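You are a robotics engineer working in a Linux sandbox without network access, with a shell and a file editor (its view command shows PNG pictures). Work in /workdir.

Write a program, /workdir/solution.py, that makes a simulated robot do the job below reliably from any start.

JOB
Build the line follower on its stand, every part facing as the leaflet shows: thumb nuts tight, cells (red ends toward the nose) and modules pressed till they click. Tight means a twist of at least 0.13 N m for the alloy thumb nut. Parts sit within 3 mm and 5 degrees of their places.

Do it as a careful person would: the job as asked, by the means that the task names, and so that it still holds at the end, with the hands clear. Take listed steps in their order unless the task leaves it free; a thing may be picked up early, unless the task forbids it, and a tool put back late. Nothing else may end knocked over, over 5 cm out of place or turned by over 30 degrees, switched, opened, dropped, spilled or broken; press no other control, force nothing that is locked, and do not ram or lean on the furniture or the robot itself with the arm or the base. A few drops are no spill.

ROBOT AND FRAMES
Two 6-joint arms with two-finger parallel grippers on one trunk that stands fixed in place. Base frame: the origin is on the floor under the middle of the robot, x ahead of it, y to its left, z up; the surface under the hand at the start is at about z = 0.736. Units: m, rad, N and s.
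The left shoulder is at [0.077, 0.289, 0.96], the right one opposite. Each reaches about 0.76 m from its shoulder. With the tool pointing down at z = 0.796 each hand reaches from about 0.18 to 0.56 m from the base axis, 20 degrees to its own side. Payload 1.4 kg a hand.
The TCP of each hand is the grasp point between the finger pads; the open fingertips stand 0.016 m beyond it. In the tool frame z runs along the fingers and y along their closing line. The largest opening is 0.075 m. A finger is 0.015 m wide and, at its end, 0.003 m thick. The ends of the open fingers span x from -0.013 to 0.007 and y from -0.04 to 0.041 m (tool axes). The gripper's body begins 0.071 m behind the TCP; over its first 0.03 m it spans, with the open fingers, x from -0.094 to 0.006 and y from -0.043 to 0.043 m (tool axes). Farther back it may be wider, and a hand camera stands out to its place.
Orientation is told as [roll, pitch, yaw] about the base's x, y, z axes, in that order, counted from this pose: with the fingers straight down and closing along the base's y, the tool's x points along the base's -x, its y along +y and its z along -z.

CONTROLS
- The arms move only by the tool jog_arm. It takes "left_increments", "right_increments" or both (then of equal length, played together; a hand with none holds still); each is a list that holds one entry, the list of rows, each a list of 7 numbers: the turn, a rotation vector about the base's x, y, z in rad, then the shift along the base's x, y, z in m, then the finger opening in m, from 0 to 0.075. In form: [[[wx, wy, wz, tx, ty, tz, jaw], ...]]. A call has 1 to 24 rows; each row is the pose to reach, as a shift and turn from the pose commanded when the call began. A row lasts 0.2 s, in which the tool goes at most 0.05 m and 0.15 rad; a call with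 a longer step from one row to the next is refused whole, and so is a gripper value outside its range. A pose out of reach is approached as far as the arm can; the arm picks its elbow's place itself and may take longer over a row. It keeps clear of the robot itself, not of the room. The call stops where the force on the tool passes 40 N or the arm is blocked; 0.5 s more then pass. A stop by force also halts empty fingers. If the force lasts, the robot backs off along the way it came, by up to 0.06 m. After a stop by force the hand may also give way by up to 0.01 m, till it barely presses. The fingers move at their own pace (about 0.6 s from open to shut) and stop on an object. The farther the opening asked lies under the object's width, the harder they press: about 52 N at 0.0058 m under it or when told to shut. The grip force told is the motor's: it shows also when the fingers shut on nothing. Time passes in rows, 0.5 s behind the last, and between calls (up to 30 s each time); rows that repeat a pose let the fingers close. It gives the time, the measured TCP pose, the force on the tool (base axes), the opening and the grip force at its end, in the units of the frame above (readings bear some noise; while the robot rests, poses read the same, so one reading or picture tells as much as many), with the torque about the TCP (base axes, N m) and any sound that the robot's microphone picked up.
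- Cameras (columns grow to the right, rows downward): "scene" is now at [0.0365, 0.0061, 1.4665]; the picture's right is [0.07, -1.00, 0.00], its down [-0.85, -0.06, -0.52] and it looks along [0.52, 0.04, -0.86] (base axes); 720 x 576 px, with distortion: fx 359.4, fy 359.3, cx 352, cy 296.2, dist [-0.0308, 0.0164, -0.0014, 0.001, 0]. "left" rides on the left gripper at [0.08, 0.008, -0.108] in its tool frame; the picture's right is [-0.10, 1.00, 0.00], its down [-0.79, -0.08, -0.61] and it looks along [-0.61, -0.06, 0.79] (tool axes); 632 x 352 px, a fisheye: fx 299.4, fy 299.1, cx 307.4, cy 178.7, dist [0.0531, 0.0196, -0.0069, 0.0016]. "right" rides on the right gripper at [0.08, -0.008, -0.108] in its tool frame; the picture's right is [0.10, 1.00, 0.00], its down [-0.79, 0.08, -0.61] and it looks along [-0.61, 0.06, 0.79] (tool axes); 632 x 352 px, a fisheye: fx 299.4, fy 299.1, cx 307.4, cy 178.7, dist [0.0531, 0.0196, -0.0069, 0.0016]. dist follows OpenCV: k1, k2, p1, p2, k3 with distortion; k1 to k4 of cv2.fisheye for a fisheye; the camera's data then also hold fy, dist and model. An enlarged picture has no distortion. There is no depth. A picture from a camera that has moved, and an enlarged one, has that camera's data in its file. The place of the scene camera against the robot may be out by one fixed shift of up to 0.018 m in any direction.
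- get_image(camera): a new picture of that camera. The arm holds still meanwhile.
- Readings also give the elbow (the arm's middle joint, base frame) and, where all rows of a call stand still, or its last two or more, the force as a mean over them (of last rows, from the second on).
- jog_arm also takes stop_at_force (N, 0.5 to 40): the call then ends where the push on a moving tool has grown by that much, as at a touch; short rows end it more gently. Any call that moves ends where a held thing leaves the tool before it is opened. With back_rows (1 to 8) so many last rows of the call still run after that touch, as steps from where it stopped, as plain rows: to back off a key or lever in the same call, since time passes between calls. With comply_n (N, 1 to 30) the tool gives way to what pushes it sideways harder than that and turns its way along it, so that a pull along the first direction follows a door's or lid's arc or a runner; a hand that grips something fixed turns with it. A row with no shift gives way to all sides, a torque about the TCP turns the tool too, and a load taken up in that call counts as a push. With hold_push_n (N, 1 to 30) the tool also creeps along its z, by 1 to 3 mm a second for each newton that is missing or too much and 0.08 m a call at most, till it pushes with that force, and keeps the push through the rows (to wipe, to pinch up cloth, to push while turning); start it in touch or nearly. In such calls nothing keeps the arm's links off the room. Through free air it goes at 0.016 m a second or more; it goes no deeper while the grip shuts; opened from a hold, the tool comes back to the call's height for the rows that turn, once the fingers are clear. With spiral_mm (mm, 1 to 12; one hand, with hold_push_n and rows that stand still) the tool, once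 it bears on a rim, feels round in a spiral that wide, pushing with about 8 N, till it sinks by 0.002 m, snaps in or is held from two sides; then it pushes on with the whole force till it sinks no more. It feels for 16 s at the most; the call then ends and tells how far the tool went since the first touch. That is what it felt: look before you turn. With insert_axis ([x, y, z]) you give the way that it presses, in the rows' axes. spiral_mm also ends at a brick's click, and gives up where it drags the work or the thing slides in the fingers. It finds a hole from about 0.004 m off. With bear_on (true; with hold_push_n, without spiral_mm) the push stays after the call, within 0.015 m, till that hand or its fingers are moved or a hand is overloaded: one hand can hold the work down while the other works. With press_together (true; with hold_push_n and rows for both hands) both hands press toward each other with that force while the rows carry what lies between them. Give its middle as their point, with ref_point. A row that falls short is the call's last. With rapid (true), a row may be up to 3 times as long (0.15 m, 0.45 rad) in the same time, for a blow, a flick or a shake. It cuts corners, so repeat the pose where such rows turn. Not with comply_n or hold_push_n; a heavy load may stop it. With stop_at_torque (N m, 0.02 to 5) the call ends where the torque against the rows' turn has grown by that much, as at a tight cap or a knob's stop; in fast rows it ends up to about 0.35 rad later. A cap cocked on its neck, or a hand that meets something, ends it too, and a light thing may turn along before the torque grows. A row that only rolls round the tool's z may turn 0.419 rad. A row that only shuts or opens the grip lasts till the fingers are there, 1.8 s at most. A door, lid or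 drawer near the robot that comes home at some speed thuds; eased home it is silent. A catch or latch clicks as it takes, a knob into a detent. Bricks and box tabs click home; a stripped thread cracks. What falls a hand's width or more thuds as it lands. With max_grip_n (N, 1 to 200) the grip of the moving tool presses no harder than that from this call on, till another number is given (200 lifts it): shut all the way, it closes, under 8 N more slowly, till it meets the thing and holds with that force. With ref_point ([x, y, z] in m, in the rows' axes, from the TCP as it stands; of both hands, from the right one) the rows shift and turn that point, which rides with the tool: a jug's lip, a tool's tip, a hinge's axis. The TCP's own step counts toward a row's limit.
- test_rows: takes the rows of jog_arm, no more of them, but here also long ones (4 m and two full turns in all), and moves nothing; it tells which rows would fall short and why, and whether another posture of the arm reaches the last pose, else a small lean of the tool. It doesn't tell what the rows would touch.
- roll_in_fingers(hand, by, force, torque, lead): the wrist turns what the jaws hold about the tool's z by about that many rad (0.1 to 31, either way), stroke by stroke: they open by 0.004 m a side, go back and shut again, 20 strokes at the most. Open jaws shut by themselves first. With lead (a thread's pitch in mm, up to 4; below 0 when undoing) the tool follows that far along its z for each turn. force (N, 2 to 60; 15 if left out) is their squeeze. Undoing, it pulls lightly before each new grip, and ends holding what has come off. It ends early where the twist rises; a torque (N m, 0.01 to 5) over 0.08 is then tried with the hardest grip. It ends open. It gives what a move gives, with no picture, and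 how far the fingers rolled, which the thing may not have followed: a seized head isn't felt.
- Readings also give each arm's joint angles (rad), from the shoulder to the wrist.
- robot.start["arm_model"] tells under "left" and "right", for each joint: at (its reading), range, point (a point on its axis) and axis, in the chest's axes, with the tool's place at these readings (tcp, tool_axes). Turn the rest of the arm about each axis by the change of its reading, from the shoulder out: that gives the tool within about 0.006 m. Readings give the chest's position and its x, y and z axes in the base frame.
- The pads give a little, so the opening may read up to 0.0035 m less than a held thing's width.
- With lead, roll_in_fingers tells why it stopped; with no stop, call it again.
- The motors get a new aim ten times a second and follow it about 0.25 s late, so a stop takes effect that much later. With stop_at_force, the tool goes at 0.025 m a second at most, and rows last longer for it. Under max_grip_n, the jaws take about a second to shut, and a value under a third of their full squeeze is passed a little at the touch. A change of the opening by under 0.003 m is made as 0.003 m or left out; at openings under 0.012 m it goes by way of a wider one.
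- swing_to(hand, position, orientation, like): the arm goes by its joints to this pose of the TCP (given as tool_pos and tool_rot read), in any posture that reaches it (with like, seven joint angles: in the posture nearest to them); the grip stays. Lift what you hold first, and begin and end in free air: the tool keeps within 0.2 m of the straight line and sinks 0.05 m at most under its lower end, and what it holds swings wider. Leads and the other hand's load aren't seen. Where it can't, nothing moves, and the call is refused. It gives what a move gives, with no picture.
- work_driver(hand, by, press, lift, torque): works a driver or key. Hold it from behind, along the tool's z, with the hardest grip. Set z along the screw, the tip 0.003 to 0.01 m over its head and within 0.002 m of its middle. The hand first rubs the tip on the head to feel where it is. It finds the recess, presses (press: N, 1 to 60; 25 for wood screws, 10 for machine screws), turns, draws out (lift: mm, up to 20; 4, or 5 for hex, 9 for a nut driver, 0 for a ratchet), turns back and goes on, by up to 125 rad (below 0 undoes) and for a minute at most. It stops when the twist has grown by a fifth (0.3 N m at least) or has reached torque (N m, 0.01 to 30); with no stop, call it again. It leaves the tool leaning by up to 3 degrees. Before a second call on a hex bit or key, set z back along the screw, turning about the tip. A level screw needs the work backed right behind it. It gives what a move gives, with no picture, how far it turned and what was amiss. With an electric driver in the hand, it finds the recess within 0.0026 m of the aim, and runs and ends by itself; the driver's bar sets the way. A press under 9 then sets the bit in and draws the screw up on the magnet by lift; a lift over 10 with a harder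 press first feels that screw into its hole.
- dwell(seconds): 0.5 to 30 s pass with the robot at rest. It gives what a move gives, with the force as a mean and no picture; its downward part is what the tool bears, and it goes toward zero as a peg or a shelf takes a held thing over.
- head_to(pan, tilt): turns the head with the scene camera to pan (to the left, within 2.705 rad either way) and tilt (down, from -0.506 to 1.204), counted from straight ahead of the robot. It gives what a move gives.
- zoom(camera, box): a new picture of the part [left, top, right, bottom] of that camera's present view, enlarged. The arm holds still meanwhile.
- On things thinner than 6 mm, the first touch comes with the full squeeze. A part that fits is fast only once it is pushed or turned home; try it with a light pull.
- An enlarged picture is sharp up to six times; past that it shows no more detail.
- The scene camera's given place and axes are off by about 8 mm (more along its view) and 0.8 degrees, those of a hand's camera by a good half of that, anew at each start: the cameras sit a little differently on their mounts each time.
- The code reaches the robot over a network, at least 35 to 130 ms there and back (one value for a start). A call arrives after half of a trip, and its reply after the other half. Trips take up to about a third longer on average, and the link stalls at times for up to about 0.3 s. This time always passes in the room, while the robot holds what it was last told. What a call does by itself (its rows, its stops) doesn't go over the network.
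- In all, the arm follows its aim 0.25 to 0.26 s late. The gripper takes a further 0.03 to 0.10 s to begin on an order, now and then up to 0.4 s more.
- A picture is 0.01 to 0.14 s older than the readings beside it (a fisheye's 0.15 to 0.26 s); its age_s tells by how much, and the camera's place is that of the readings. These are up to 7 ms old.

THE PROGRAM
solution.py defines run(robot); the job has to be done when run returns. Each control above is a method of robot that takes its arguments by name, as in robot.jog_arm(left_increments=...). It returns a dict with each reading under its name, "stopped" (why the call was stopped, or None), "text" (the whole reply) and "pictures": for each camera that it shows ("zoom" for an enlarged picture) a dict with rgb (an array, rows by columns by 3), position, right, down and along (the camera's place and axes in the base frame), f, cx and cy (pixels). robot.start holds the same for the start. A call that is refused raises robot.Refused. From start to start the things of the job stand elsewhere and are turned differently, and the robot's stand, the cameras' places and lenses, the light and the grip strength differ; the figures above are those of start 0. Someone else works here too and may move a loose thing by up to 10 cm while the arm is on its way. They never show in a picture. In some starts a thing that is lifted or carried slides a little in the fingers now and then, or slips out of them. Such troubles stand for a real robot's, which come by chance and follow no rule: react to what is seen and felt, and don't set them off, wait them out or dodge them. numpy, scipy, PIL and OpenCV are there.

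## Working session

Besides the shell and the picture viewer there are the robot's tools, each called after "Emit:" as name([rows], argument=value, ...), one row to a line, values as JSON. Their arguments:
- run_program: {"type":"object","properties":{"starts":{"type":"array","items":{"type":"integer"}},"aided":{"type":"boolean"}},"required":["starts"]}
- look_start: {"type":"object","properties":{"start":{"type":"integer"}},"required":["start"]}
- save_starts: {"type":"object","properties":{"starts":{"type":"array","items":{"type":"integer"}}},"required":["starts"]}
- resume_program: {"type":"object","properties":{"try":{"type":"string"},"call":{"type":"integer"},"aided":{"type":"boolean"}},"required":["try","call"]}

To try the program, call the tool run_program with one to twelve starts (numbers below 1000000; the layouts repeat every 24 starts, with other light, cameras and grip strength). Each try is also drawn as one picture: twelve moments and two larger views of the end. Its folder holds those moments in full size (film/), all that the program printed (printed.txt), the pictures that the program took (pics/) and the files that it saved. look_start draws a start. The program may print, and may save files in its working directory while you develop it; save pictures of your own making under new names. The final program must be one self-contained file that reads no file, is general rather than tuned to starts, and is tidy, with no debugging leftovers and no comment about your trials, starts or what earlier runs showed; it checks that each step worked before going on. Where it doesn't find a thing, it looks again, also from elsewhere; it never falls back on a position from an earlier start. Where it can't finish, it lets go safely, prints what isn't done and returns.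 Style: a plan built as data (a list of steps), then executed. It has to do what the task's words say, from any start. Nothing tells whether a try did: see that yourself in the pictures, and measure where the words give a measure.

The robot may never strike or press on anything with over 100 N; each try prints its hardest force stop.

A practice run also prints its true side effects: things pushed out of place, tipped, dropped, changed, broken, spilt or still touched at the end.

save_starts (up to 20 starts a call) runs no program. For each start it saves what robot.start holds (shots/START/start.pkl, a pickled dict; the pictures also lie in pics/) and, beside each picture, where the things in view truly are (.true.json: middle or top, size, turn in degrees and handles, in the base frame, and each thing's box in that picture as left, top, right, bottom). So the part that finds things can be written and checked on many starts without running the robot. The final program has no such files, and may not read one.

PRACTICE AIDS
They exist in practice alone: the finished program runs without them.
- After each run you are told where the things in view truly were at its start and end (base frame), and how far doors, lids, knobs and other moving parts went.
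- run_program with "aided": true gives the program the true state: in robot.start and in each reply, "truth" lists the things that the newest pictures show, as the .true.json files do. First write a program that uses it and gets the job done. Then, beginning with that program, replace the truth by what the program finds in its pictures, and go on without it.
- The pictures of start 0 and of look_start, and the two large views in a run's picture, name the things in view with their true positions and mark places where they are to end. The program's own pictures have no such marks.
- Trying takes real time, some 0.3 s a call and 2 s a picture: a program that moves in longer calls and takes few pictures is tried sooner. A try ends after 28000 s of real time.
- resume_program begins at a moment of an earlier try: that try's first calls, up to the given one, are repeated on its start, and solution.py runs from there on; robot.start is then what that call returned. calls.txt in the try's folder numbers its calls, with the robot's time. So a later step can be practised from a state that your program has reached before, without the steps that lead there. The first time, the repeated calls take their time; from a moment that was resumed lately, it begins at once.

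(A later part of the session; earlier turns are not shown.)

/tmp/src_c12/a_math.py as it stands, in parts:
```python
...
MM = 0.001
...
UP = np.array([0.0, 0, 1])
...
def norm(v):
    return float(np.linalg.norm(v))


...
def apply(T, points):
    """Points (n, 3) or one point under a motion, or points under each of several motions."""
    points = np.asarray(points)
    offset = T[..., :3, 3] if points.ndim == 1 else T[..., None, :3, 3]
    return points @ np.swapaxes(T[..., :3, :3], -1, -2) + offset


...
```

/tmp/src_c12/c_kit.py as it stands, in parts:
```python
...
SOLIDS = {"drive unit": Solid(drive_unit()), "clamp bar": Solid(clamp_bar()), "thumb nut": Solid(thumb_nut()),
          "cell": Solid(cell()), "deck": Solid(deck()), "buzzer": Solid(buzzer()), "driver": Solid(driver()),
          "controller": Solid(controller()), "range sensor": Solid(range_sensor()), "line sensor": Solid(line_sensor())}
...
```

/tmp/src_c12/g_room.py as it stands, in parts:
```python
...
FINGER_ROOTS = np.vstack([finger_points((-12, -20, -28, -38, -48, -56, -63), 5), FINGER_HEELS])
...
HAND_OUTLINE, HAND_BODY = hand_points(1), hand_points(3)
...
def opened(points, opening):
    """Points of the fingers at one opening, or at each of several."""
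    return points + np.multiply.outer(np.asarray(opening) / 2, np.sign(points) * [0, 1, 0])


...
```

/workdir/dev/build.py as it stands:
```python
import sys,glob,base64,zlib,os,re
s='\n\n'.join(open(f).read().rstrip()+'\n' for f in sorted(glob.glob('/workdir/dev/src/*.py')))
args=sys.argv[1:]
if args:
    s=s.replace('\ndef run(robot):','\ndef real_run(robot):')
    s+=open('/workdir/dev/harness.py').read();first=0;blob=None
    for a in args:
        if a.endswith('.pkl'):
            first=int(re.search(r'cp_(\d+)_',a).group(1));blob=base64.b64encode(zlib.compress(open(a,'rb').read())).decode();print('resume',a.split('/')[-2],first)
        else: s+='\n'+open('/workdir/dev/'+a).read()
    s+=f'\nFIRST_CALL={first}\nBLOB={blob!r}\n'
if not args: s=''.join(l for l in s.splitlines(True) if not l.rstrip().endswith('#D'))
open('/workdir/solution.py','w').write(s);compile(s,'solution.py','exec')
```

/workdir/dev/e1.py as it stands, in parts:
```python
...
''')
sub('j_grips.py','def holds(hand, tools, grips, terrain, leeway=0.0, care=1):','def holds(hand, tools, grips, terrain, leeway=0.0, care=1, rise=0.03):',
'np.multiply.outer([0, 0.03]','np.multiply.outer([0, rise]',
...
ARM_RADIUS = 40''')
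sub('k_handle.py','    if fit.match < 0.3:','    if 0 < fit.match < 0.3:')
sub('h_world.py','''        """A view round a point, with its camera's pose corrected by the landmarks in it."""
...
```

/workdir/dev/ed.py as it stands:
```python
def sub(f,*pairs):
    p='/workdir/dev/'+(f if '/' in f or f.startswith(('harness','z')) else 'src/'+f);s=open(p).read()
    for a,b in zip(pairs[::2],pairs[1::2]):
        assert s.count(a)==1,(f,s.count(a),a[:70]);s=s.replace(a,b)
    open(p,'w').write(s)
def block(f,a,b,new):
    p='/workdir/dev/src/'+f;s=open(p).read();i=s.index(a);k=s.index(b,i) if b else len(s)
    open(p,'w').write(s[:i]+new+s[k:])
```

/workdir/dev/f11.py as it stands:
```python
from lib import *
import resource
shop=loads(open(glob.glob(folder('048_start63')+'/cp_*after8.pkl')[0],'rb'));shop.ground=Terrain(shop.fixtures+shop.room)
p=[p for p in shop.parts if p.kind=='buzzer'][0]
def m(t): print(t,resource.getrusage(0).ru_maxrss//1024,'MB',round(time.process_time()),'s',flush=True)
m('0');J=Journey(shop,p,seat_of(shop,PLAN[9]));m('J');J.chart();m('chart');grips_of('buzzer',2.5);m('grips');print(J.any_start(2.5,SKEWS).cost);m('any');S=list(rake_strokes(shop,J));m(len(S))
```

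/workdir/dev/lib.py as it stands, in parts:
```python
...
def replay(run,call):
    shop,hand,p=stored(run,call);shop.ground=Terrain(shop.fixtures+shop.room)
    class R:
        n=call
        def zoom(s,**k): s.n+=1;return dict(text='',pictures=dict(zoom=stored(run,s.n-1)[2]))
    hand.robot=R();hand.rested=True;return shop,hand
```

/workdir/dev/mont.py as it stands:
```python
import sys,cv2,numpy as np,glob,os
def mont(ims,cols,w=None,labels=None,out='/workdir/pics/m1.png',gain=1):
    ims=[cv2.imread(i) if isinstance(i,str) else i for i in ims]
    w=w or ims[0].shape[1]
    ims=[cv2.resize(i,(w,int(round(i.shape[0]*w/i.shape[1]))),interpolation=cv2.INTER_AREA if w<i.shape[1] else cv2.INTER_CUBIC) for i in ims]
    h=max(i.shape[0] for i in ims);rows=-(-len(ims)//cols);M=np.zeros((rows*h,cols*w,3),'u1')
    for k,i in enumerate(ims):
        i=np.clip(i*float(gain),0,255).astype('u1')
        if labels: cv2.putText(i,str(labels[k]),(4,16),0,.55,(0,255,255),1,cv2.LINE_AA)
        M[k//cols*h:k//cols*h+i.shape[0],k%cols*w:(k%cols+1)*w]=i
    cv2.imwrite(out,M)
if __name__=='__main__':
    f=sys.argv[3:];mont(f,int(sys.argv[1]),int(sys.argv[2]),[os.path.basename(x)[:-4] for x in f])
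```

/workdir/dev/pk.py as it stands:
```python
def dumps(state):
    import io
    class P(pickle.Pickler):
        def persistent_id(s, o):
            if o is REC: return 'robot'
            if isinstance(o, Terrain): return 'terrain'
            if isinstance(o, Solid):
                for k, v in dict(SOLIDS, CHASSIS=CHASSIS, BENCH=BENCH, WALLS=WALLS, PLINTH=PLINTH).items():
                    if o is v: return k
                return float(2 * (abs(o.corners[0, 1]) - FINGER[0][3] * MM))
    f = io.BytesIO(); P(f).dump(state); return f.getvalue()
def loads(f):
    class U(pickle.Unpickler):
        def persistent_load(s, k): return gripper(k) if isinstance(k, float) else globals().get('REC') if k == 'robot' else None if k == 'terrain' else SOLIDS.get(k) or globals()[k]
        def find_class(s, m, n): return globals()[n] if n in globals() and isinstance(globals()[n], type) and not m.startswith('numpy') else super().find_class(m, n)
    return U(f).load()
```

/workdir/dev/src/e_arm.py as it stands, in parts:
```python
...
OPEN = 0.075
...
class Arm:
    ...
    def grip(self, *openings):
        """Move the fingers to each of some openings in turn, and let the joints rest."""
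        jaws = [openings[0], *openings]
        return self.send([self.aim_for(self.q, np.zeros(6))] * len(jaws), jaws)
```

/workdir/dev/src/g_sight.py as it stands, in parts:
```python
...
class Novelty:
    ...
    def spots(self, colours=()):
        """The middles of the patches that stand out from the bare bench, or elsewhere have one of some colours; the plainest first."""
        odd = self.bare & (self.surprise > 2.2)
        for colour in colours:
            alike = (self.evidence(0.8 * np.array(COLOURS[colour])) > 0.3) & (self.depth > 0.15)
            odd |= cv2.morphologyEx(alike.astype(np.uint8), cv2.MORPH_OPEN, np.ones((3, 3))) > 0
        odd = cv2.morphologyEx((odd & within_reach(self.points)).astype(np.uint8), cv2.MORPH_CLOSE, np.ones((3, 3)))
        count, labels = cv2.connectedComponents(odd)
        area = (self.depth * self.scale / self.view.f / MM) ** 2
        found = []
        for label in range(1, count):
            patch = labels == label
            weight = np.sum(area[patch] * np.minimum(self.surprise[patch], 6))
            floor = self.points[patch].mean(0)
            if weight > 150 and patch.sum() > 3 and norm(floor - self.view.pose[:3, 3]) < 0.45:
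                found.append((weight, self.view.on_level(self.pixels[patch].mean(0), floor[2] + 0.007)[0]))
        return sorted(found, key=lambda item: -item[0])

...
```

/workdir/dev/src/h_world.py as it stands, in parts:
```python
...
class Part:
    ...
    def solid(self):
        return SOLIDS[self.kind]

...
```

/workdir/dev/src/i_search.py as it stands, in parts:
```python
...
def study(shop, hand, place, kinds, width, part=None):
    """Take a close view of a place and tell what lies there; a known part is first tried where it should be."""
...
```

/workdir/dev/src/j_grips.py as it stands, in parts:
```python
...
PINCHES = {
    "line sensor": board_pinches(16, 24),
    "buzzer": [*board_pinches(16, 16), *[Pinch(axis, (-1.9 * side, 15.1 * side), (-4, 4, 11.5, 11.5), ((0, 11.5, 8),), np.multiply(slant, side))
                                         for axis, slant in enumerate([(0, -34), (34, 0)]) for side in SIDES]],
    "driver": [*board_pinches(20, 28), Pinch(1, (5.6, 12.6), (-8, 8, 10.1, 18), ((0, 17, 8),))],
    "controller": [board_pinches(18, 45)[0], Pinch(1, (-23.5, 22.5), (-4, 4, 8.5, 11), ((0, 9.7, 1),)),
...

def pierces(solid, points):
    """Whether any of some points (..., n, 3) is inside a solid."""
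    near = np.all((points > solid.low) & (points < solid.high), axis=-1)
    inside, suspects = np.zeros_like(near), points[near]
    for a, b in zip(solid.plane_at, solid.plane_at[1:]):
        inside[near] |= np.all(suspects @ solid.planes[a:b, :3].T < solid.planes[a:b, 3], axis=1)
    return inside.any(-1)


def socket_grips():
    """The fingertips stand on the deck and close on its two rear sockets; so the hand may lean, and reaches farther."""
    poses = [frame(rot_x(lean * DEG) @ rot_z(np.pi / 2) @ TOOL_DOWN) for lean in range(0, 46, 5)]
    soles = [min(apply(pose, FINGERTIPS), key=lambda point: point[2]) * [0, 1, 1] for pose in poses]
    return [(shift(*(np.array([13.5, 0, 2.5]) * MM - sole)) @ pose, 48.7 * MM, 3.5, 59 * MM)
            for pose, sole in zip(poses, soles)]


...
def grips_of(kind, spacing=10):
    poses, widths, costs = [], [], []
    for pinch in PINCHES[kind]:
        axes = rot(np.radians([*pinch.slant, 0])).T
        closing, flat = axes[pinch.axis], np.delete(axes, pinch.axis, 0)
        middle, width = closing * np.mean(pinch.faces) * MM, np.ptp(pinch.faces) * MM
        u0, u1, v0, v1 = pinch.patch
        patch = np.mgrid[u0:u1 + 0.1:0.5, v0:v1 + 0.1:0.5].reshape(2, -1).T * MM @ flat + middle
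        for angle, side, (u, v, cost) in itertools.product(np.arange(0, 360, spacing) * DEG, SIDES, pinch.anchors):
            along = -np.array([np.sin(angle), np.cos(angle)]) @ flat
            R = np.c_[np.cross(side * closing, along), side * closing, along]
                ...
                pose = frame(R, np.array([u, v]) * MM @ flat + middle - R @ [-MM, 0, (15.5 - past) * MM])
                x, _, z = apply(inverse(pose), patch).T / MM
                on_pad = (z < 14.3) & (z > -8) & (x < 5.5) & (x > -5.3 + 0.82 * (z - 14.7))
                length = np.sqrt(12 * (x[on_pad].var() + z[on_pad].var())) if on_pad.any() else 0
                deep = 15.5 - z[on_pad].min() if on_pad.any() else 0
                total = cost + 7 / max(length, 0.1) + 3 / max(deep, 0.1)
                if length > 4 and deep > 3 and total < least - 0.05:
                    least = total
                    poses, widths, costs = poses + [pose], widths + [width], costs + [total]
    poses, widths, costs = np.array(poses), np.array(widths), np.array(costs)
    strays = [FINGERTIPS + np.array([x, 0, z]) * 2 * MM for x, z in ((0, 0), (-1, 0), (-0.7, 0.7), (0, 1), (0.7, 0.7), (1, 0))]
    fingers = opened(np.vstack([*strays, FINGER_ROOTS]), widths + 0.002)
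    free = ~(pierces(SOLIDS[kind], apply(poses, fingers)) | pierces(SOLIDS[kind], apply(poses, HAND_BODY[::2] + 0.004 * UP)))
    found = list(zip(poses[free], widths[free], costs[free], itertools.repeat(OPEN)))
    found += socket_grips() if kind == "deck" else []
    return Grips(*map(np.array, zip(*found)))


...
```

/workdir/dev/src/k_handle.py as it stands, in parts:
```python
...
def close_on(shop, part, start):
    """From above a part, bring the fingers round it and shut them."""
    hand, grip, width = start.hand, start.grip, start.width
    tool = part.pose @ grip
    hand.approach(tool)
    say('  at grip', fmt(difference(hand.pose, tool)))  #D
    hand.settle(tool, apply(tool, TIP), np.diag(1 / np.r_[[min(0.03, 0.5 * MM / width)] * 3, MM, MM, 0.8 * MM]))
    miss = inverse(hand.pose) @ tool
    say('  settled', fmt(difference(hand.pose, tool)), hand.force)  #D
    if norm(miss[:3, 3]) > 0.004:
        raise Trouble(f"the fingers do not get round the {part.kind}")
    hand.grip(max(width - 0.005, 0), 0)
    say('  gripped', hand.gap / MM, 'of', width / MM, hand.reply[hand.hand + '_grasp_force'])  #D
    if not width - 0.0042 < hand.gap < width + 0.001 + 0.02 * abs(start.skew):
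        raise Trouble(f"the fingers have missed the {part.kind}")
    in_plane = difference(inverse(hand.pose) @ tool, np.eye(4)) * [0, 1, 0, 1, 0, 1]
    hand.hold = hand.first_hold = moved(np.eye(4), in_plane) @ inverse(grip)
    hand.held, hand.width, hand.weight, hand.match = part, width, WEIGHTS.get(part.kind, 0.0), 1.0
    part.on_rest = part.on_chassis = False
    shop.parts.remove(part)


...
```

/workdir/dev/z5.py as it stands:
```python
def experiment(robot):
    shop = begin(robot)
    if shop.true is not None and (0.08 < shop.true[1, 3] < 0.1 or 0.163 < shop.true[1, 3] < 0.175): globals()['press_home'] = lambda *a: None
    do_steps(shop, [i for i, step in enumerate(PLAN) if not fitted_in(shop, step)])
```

```bash
cd /workdir/dev; python - <<'E'
from ed import *
sub('k_handle.py','hand.grip(max(width - 0.005, 0), 0)','hand.grip(width - 0.005 if width > 0.012 else 0, 0)')
sub('j_grips.py','''    fingers = opened(np.vstack([*strays, FINGER_ROOTS]), widths + 0.002)
    free = ~(pierces(SOLIDS[kind], apply(poses, fingers)) | pierces(SOLIDS[kind], apply(poses, HAND_BODY[::2] + 0.004 * UP)))
    found = list(zip(poses[free], widths[free], costs[free], itertools.repeat(OPEN)))
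''','''    fingers, body = np.vstack([*strays, FINGER_ROOTS]), HAND_BODY[::2] + 0.004 * UP
    found = [(pose, width, cost, OPEN) for pose, width, cost in found
             if not pierces(SOLIDS[kind], apply(pose, np.vstack([opened(fingers, width + 0.002), body])))]
''','''    poses, widths, costs = [], [], []
''','''    found = []
''','''                    poses, widths, costs = poses + [pose], widths + [width], costs + [total]
    poses, widths, costs = np.array(poses), np.array(widths), np.array(costs)
''','''                    found.append((pose, width, total))
''')
block('j_grips.py','def pierces(','def socket_grips','''def pierces(solid, points):
    """Whether any of some points is inside a solid."""
    near = points[np.all((points > solid.low) & (points < solid.high), axis=1)]
    behind = near @ solid.planes[:, :3].T < solid.planes[:, 3]
    return len(near) and np.logical_and.reduceat(behind, solid.plane_at[:-1], axis=1).any()


''')
E
python f11.py; cat > /tmp/t.py <<'E'
import glob,sys,time
for f in sorted(glob.glob(sys.argv[1]+'/*.py')): exec(open(f).read())
print([(k,len(grips_of(k).costs),round(float(grips_of(k).costs.sum()),1)) for k in PINCHES],time.process_time())
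E
python /tmp/t.py src; python /tmp/t.py /tmp/src_c12; ls /tmp/b_*.txt; sed -n 1,40p b1.py
```

```text
0 124 MB 1 s
J 124 MB 1 s
chart 152 MB 9 s
grips 153 MB 10 s
inf
any 153 MB 10 s
29 269 MB 18 s
[('line sensor', 1576, 1966.8), ('buzzer', 1568, 2088.7), ('driver', 1604, 2171.2), ('controller', 974, 1556.1), ('range sensor', 1307, 2188.7), ('thumb nut', 612, 832.1), ('cell', 1016, 9536.7), ('drive unit', 454, 491.8), ('clamp bar', 1080, 1112.8), ('deck', 578, 707.4)] 2.273929329
[('line sensor', 1576, 1966.8), ('buzzer', 1568, 2088.7), ('driver', 1604, 2171.2), ('controller', 974, 1556.1), ('range sensor', 1307, 2188.7), ('thumb nut', 612, 832.1), ('cell', 1016, 9536.7), ('drive unit', 454, 491.8), ('clamp bar', 1080, 1112.8), ('deck', 578, 707.4)] 4.183326589
/tmp/b_new.txt
/tmp/b_old.txt
# benchmark of study() on stored spot views:  b1.py OUT part nparts runs...
from lib import *
import re
cv2.setNumThreads(1)
KINDS = {'drive unit': 'drive unit', 'clamp bar': 'clamp bar', 'upper deck': 'deck', 'lithium cell': 'cell', 'line sensor': 'line sensor','alloy thumb nut': 'thumb nut', 'controller board': 'controller', 'driver module': 'driver', 'buzzer module': 'buzzer', 'range sensor': 'range sensor'}
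def cases(runs):
    for f in sorted(sum([glob.glob(f'/workdir/runs/{a}*') for a in runs],[])):
        seen=[]
        for l in open(f+'/log.txt'):
            m=re.match(r"\[(\d+) \d+s\] study \[(.*?)\]",l)
            if not m: continue
            p=np.array(m[2].split(),float)
            if p[2] in (7,-5) and sum(norm(p-s)<12 for s in seen)<3: seen.append(p);yield f.split('/')[-1],int(m[1]),p*MM
LOGS={}
def one(r,n,place):
    if r not in LOGS: LOGS.clear();LOGS[r]=pickle.load(open(folder(r)+'/log.pkl','rb'))
    log=LOGS[r];shop,hand=replay(r,n)
    T=[e['truth'] for _,_,e,_ in log if e.get('truth')];g=lambda name:np.array(next(x for t in T for x in t if x['name']==name)['centre'])
    a=g('upper deck');v=a-g('clamp bar');R=rot_z(np.arctan2(v[1],v[0])-np.radians(7.28));true=frame(R,a-R@[.2712,.065,.0165])
    th=[(KINDS[x['name']],apply(inverse(true),np.array(x['centre'])),x.get('tilt',0),x['yaw']-np.degrees(np.arctan2(R[1,0],R[0,0]))) for x in log[n][2].get('truth',[]) if x['name'] in KINDS]
    shop.parts=[p for p in shop.parts if p.fitted or p.on_rest or norm(p.middle-place)>.08 or any(k==p.kind and norm(c-p.middle)<.008 for k,c,t,y in th)]
    th=[x for x in th if not any(p.kind==x[0] and norm(p.middle-x[1])<.012 for p in shop.parts)]
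    near=[x for x in th if norm((x[1]-place)[:2])<.012+.35*norm(SOLIDS[x[0]].high-SOLIDS[x[0]].low)]
    t0=time.time();f=study(shop,hand,place,sorted(set(LOOSE)|{p.kind for p in shop.lost}),.1);dt=time.time()-t0
    if f is None: return ('miss' if near else 'none'),near and near[0][0],0,0,dt
    m=apply(f.pose,SOLIDS[f.kind].middle);tilt=np.degrees(np.arccos(np.clip(f.pose[2,2],-1,1)))
    same=[x for x in th if x[0]==f.kind and norm(x[1]-m)<.008]
    res='false' if not same else 'hit' if f.kind in('cell','drive unit') or abs(same[0][2]-tilt)<12 else 'stance'
    return res,f.kind+'/%.0f'%tilt+('' if res=='hit' else '<%s'%[(x[0],x[2]) for x in near]),round(f.match,2),round(f.evidence/f.area,2),dt
if __name__=='__main__':
    out=open(sys.argv[1],'w')
    for r,n,place in list(cases(sys.argv[4:]))[int(sys.argv[2])::int(sys.argv[3])]:
        res=one(r,n,place);print(res[0],r,n,np.round(place/MM),*res[1:4],'%.1f'%res[4],file=out,flush=True)
```

```bash
cd /workdir/dev; ./L 048_start66 200 | grep -E "study.*deck" | head -8; ./L 048_start53 200 | grep -E "TROUBLE" | head -3;  ./L 048_start53 220 | grep -B3 -E "no longer" | grep study | head -3; ./L 048_start57 200 | grep -E "study \[8[0-9]\.?[0-9]* -[45]" | head -3;  ./L 048_start67 200 | grep -B4 -E "does not show" | head -8
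```

```text
[373 694s] study [271.2 65. 16.49] [('deck', 0, 7360, 5308, 0.75), ('deck', 0, 7360, 5308, 0.75)]
[391 724s] study [-92.58 -219.11 -7.49] [('deck', 0, 11256, 7267, 0.91), ('deck', 0, 11256, 7267, 0.91), ('deck', 0, 11256, 7267, 0.91), ('deck', 179, 9875, 7329, 1.0)]
[402 739s] study [-75.15 -222.88 26.63] [('deck', 4, 8718, 9236, 0.25), ('deck', 4, 8718, 9236, 0.25)]
[403 739s] study [-90.77 -219.03 -5.] [('deck', 179, 14218, 9143, 0.99), ('deck', 179, 14218, 9143, 0.99), ('deck', 179, 14218, 9143, 0.99), ('deck', 0, 15383, 9104, 0.89)]
[462 828s] TROUBLE the fingers have missed the thumb nut
[486 869s] TROUBLE the thumb nut is no longer where it was
[491 882s] TROUBLE the thumb nut is no longer where it was
[485 869s] study [102.41 -201.98 -3.28] [('thum', 43, 406, 279, 0.08), ('thum', 90, -63, 278, 0.86), ('thum', 43, 406, 279, 0.08), ('thum', 43, 420, 284, 0.06)]
[486 869s] study [102.41 -201.98 -3.28] [('thum', 90, -71, 276, 0.78), ('thum', 90, -71, 276, 0.78), ('thum', 90, -77, 275, 0.51)]
[490 882s] study [102.29 -204.43 -3.27] [('thum', 43, 619, 288, 0.11), ('thum', 90, -89, 273, 0.89), ('thum', 43, 619, 288, 0.11), ('thum', 43, 619, 291, 0.1)]
[842 1534s] travel left 14 to [165.61 -214.73 23.73] miss [-0.42 0.31 -0.23 -1.06 -2.92 -3.39] None
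[843 1534s] look 0.85 191 [0.05 0.11 -0.05 -0.44 -0.33 0.21]
[843 1534s] slide search 0.19 -11.15 0.22 -4.59 [-0.28 -21.01 0.11 -3.69 -0.23 6.82]
[843 1534s] held 0.19 [0.25 -0.76 -0.14 -0.1 0.05 -0.12]
[843 1534s] TROUBLE the line sensor does not show in the fingers
[843 1534s] stop 5.33 False [20. -210. -4.41] tilt 138.37 along [0.37 -0. -0.93] 40.0
[844 1543s] travel left 11 to [16.09 -210.91 25.17] miss [0.08 0.32 -0.23 -0.22 -0.91 -1.87] None
[845 1543s] look 0.84 332 [0.02 0.04 -0.01 -0.2 0.52 0.36]
```

```bash
cd /workdir/dev; cat > g3.py <<'E'
from lib import *
os.environ['SAY']='1'
shop,hand=replay('048_start66',403);study(shop,hand,np.array([-90.77,-219.03,-5])*MM,['deck'],.2)
shop,hand=replay('048_start66',391);p=[p for p in shop.parts if p.kind=='deck'][0];study(shop,hand,p.middle,['deck'],.2,p)
for c in (485,490):
    shop,hand=replay('048_start53',c);p=min((p for p in shop.parts if p.kind=='thumb nut'),key=lambda p:norm(p.middle-[.102,-.202,0]));study(shop,hand,p.middle,['thumb nut'],.11,p)
E
python g3.py; ./L 048_start57 250 | grep -E "study" | grep thum | head -5; ./L 048_start67 200 | awk '/^\[83[4-9]/,/^\[843/' | grep -E "held|study|start|gripped"; ./M 048_start67 2 500 841 843; ./B new2 047_start4 047_start5
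```

```text
study [ -90.77 -219.03   -5.  ] [('deck', 0, 15381, 9105, 0.89), ('deck', 0, 15381, 9105, 0.89), ('deck', 0, 15381, 9104, 0.89), ('deck', 179, 14215, 9143, 0.99)]
study [ -92.584 -219.105   -7.49 ] [('deck', 0, 11260, 7267, 0.91), ('deck', 0, 11260, 7267, 0.91), ('deck', 0, 11260, 7267, 0.91), ('deck', 179, 9886, 7329, 1.0)]
study [ 102.413 -201.976   -3.275] [('thum', 90, -59, 278, 0.85), ('thum', 90, -59, 278, 0.85)]
study [ 102.295 -204.427   -3.27 ] [('thum', 90, -84, 275, 0.89), ('thum', 90, -84, 275, 0.89)]
[16 14s] study [159.29 45.7 7.] [('thum', 0, 888, 405, 0.97), ('thum', 0, 888, 405, 0.97), ('thum', 0, 888, 405, 0.97), ('thum', 179, 837, 399, 0.73)]
[17 14s] study [194.77 -113.41 7.] [('thum', 0, 603, 331, 0.94), ('thum', 0, 603, 331, 0.94), ('thum', 0, 603, 331, 0.93), ('thum', 179, 581, 329, 0.63)]
[18 14s] study [194.63 -315.51 -5.] [('thum', 43, 158, 244, 0.05), ('thum', 43, 158, 244, 0.05), ('thum', 43, 145, 262, 0.04), ('thum', 43, 146, 257, 0.02)]
[19 14s] study [-2.93 -179.74 -5.] [('thum', 89, 95, 123, 0.88), ('thum', 89, 95, 123, 0.88), ('thum', 89, 94, 161, 0.57), ('thum', 89, 80, 145, 0.58)]
[23 65s] study [243.97 -317.72 -5.] [('thum', 136, -42, 268, 0.01), ('thum', 43, -35, 267, 0.01), ('thum', 89, -64, 229, 0.01), ('thum', 43, -19, 253, 0.0)]
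[835 1522s] study [65.5 -162.23 -4.8] [('line', 179, 418, 392, 0.79), ('line', 179, 418, 392, 0.79), ('line', 179, 418, 391, 0.8), ('line', 138, 301, 351, 0.45)]
[839 1528s] gripped 22.8 of 24.0 56.2
[841 1529s] held 0.68 [-0.25 0.5 0.15 1.3 -0.04 0.17]
miss 20  none 128  hit 89  false 1  time 3.93319
```

View /workdir/pics/m1.png

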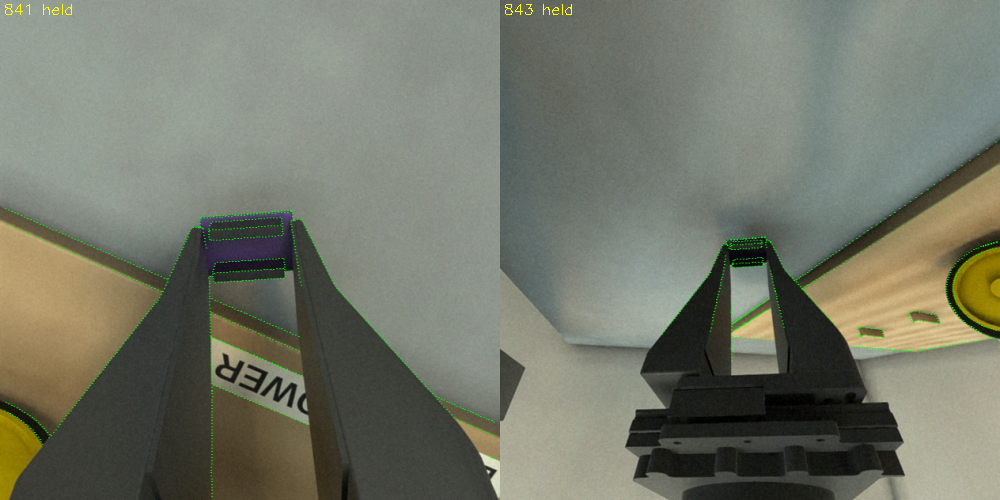

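```bash
cd /workdir/dev; grep -E "^(miss|false|stance)" /tmp/b_new2.txt | sed 's/  */ /g' | cut -c1-110
```

```text
miss 047_start50 16 [ 22. 109. 7.] line sensor 0 0 2.7
miss 047_start50 22 [371. -6. 7.] line sensor 0 0 4.6
miss 047_start51 31 [-136. 116. 7.] cell 0 0 0.5
miss 047_start53 98 [-317. -13. 7.] drive unit 0 0 7.2
miss 047_start53 100 [-324. 54. 7.] drive unit 0 0 6.3
miss 047_start53 104 [-302. -12. 7.] drive unit 0 0 11.4
miss 047_start53 110 [-325. -17. 7.] drive unit 0 0 8.8
miss 047_start54 15 [334. -27. 7.] driver 0 0 5.7
miss 047_start54 17 [132. 109. 7.] thumb nut 0 0 0.6
false 047_start54 30 [133. 50. 7.] thumb nut/119<[] 0.77 -0.83 0.9
miss 047_start57 19 [ -0. -178. -5.] thumb nut 0 0 0.6
miss 047_start57 26 [392. 117. 7.] line sensor 0 0 0.5
miss 047_start57 84 [-282. 7. 7.] drive unit 0 0 12.7
miss 047_start58 126 [-115. -230. -5.] drive unit 0 0 3.1
miss 047_start58 462 [ 37. -100. 7.] thumb nut 0 0 2.2
miss 047_start58 467 [ 31. -123. 7.] thumb nut 0 0 0.6
miss 047_start59 15 [-38. -85. 7.] thumb nut 0 0 1.8
miss 047_start59 16 [ 131. -143. -5.] line sensor 0 0 8.4
miss 047_start59 21 [482. -62. -5.] controller 0 0 1.5
miss 047_start59 23 [462. -33. -5.] controller 0 0 1.2
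miss 047_start59 32 [-212. -70. 7.] cell 0 0 3.0
```

```bash
cd /workdir/dev
python build.py z2.py z5.py
```

```text
(no output)
```

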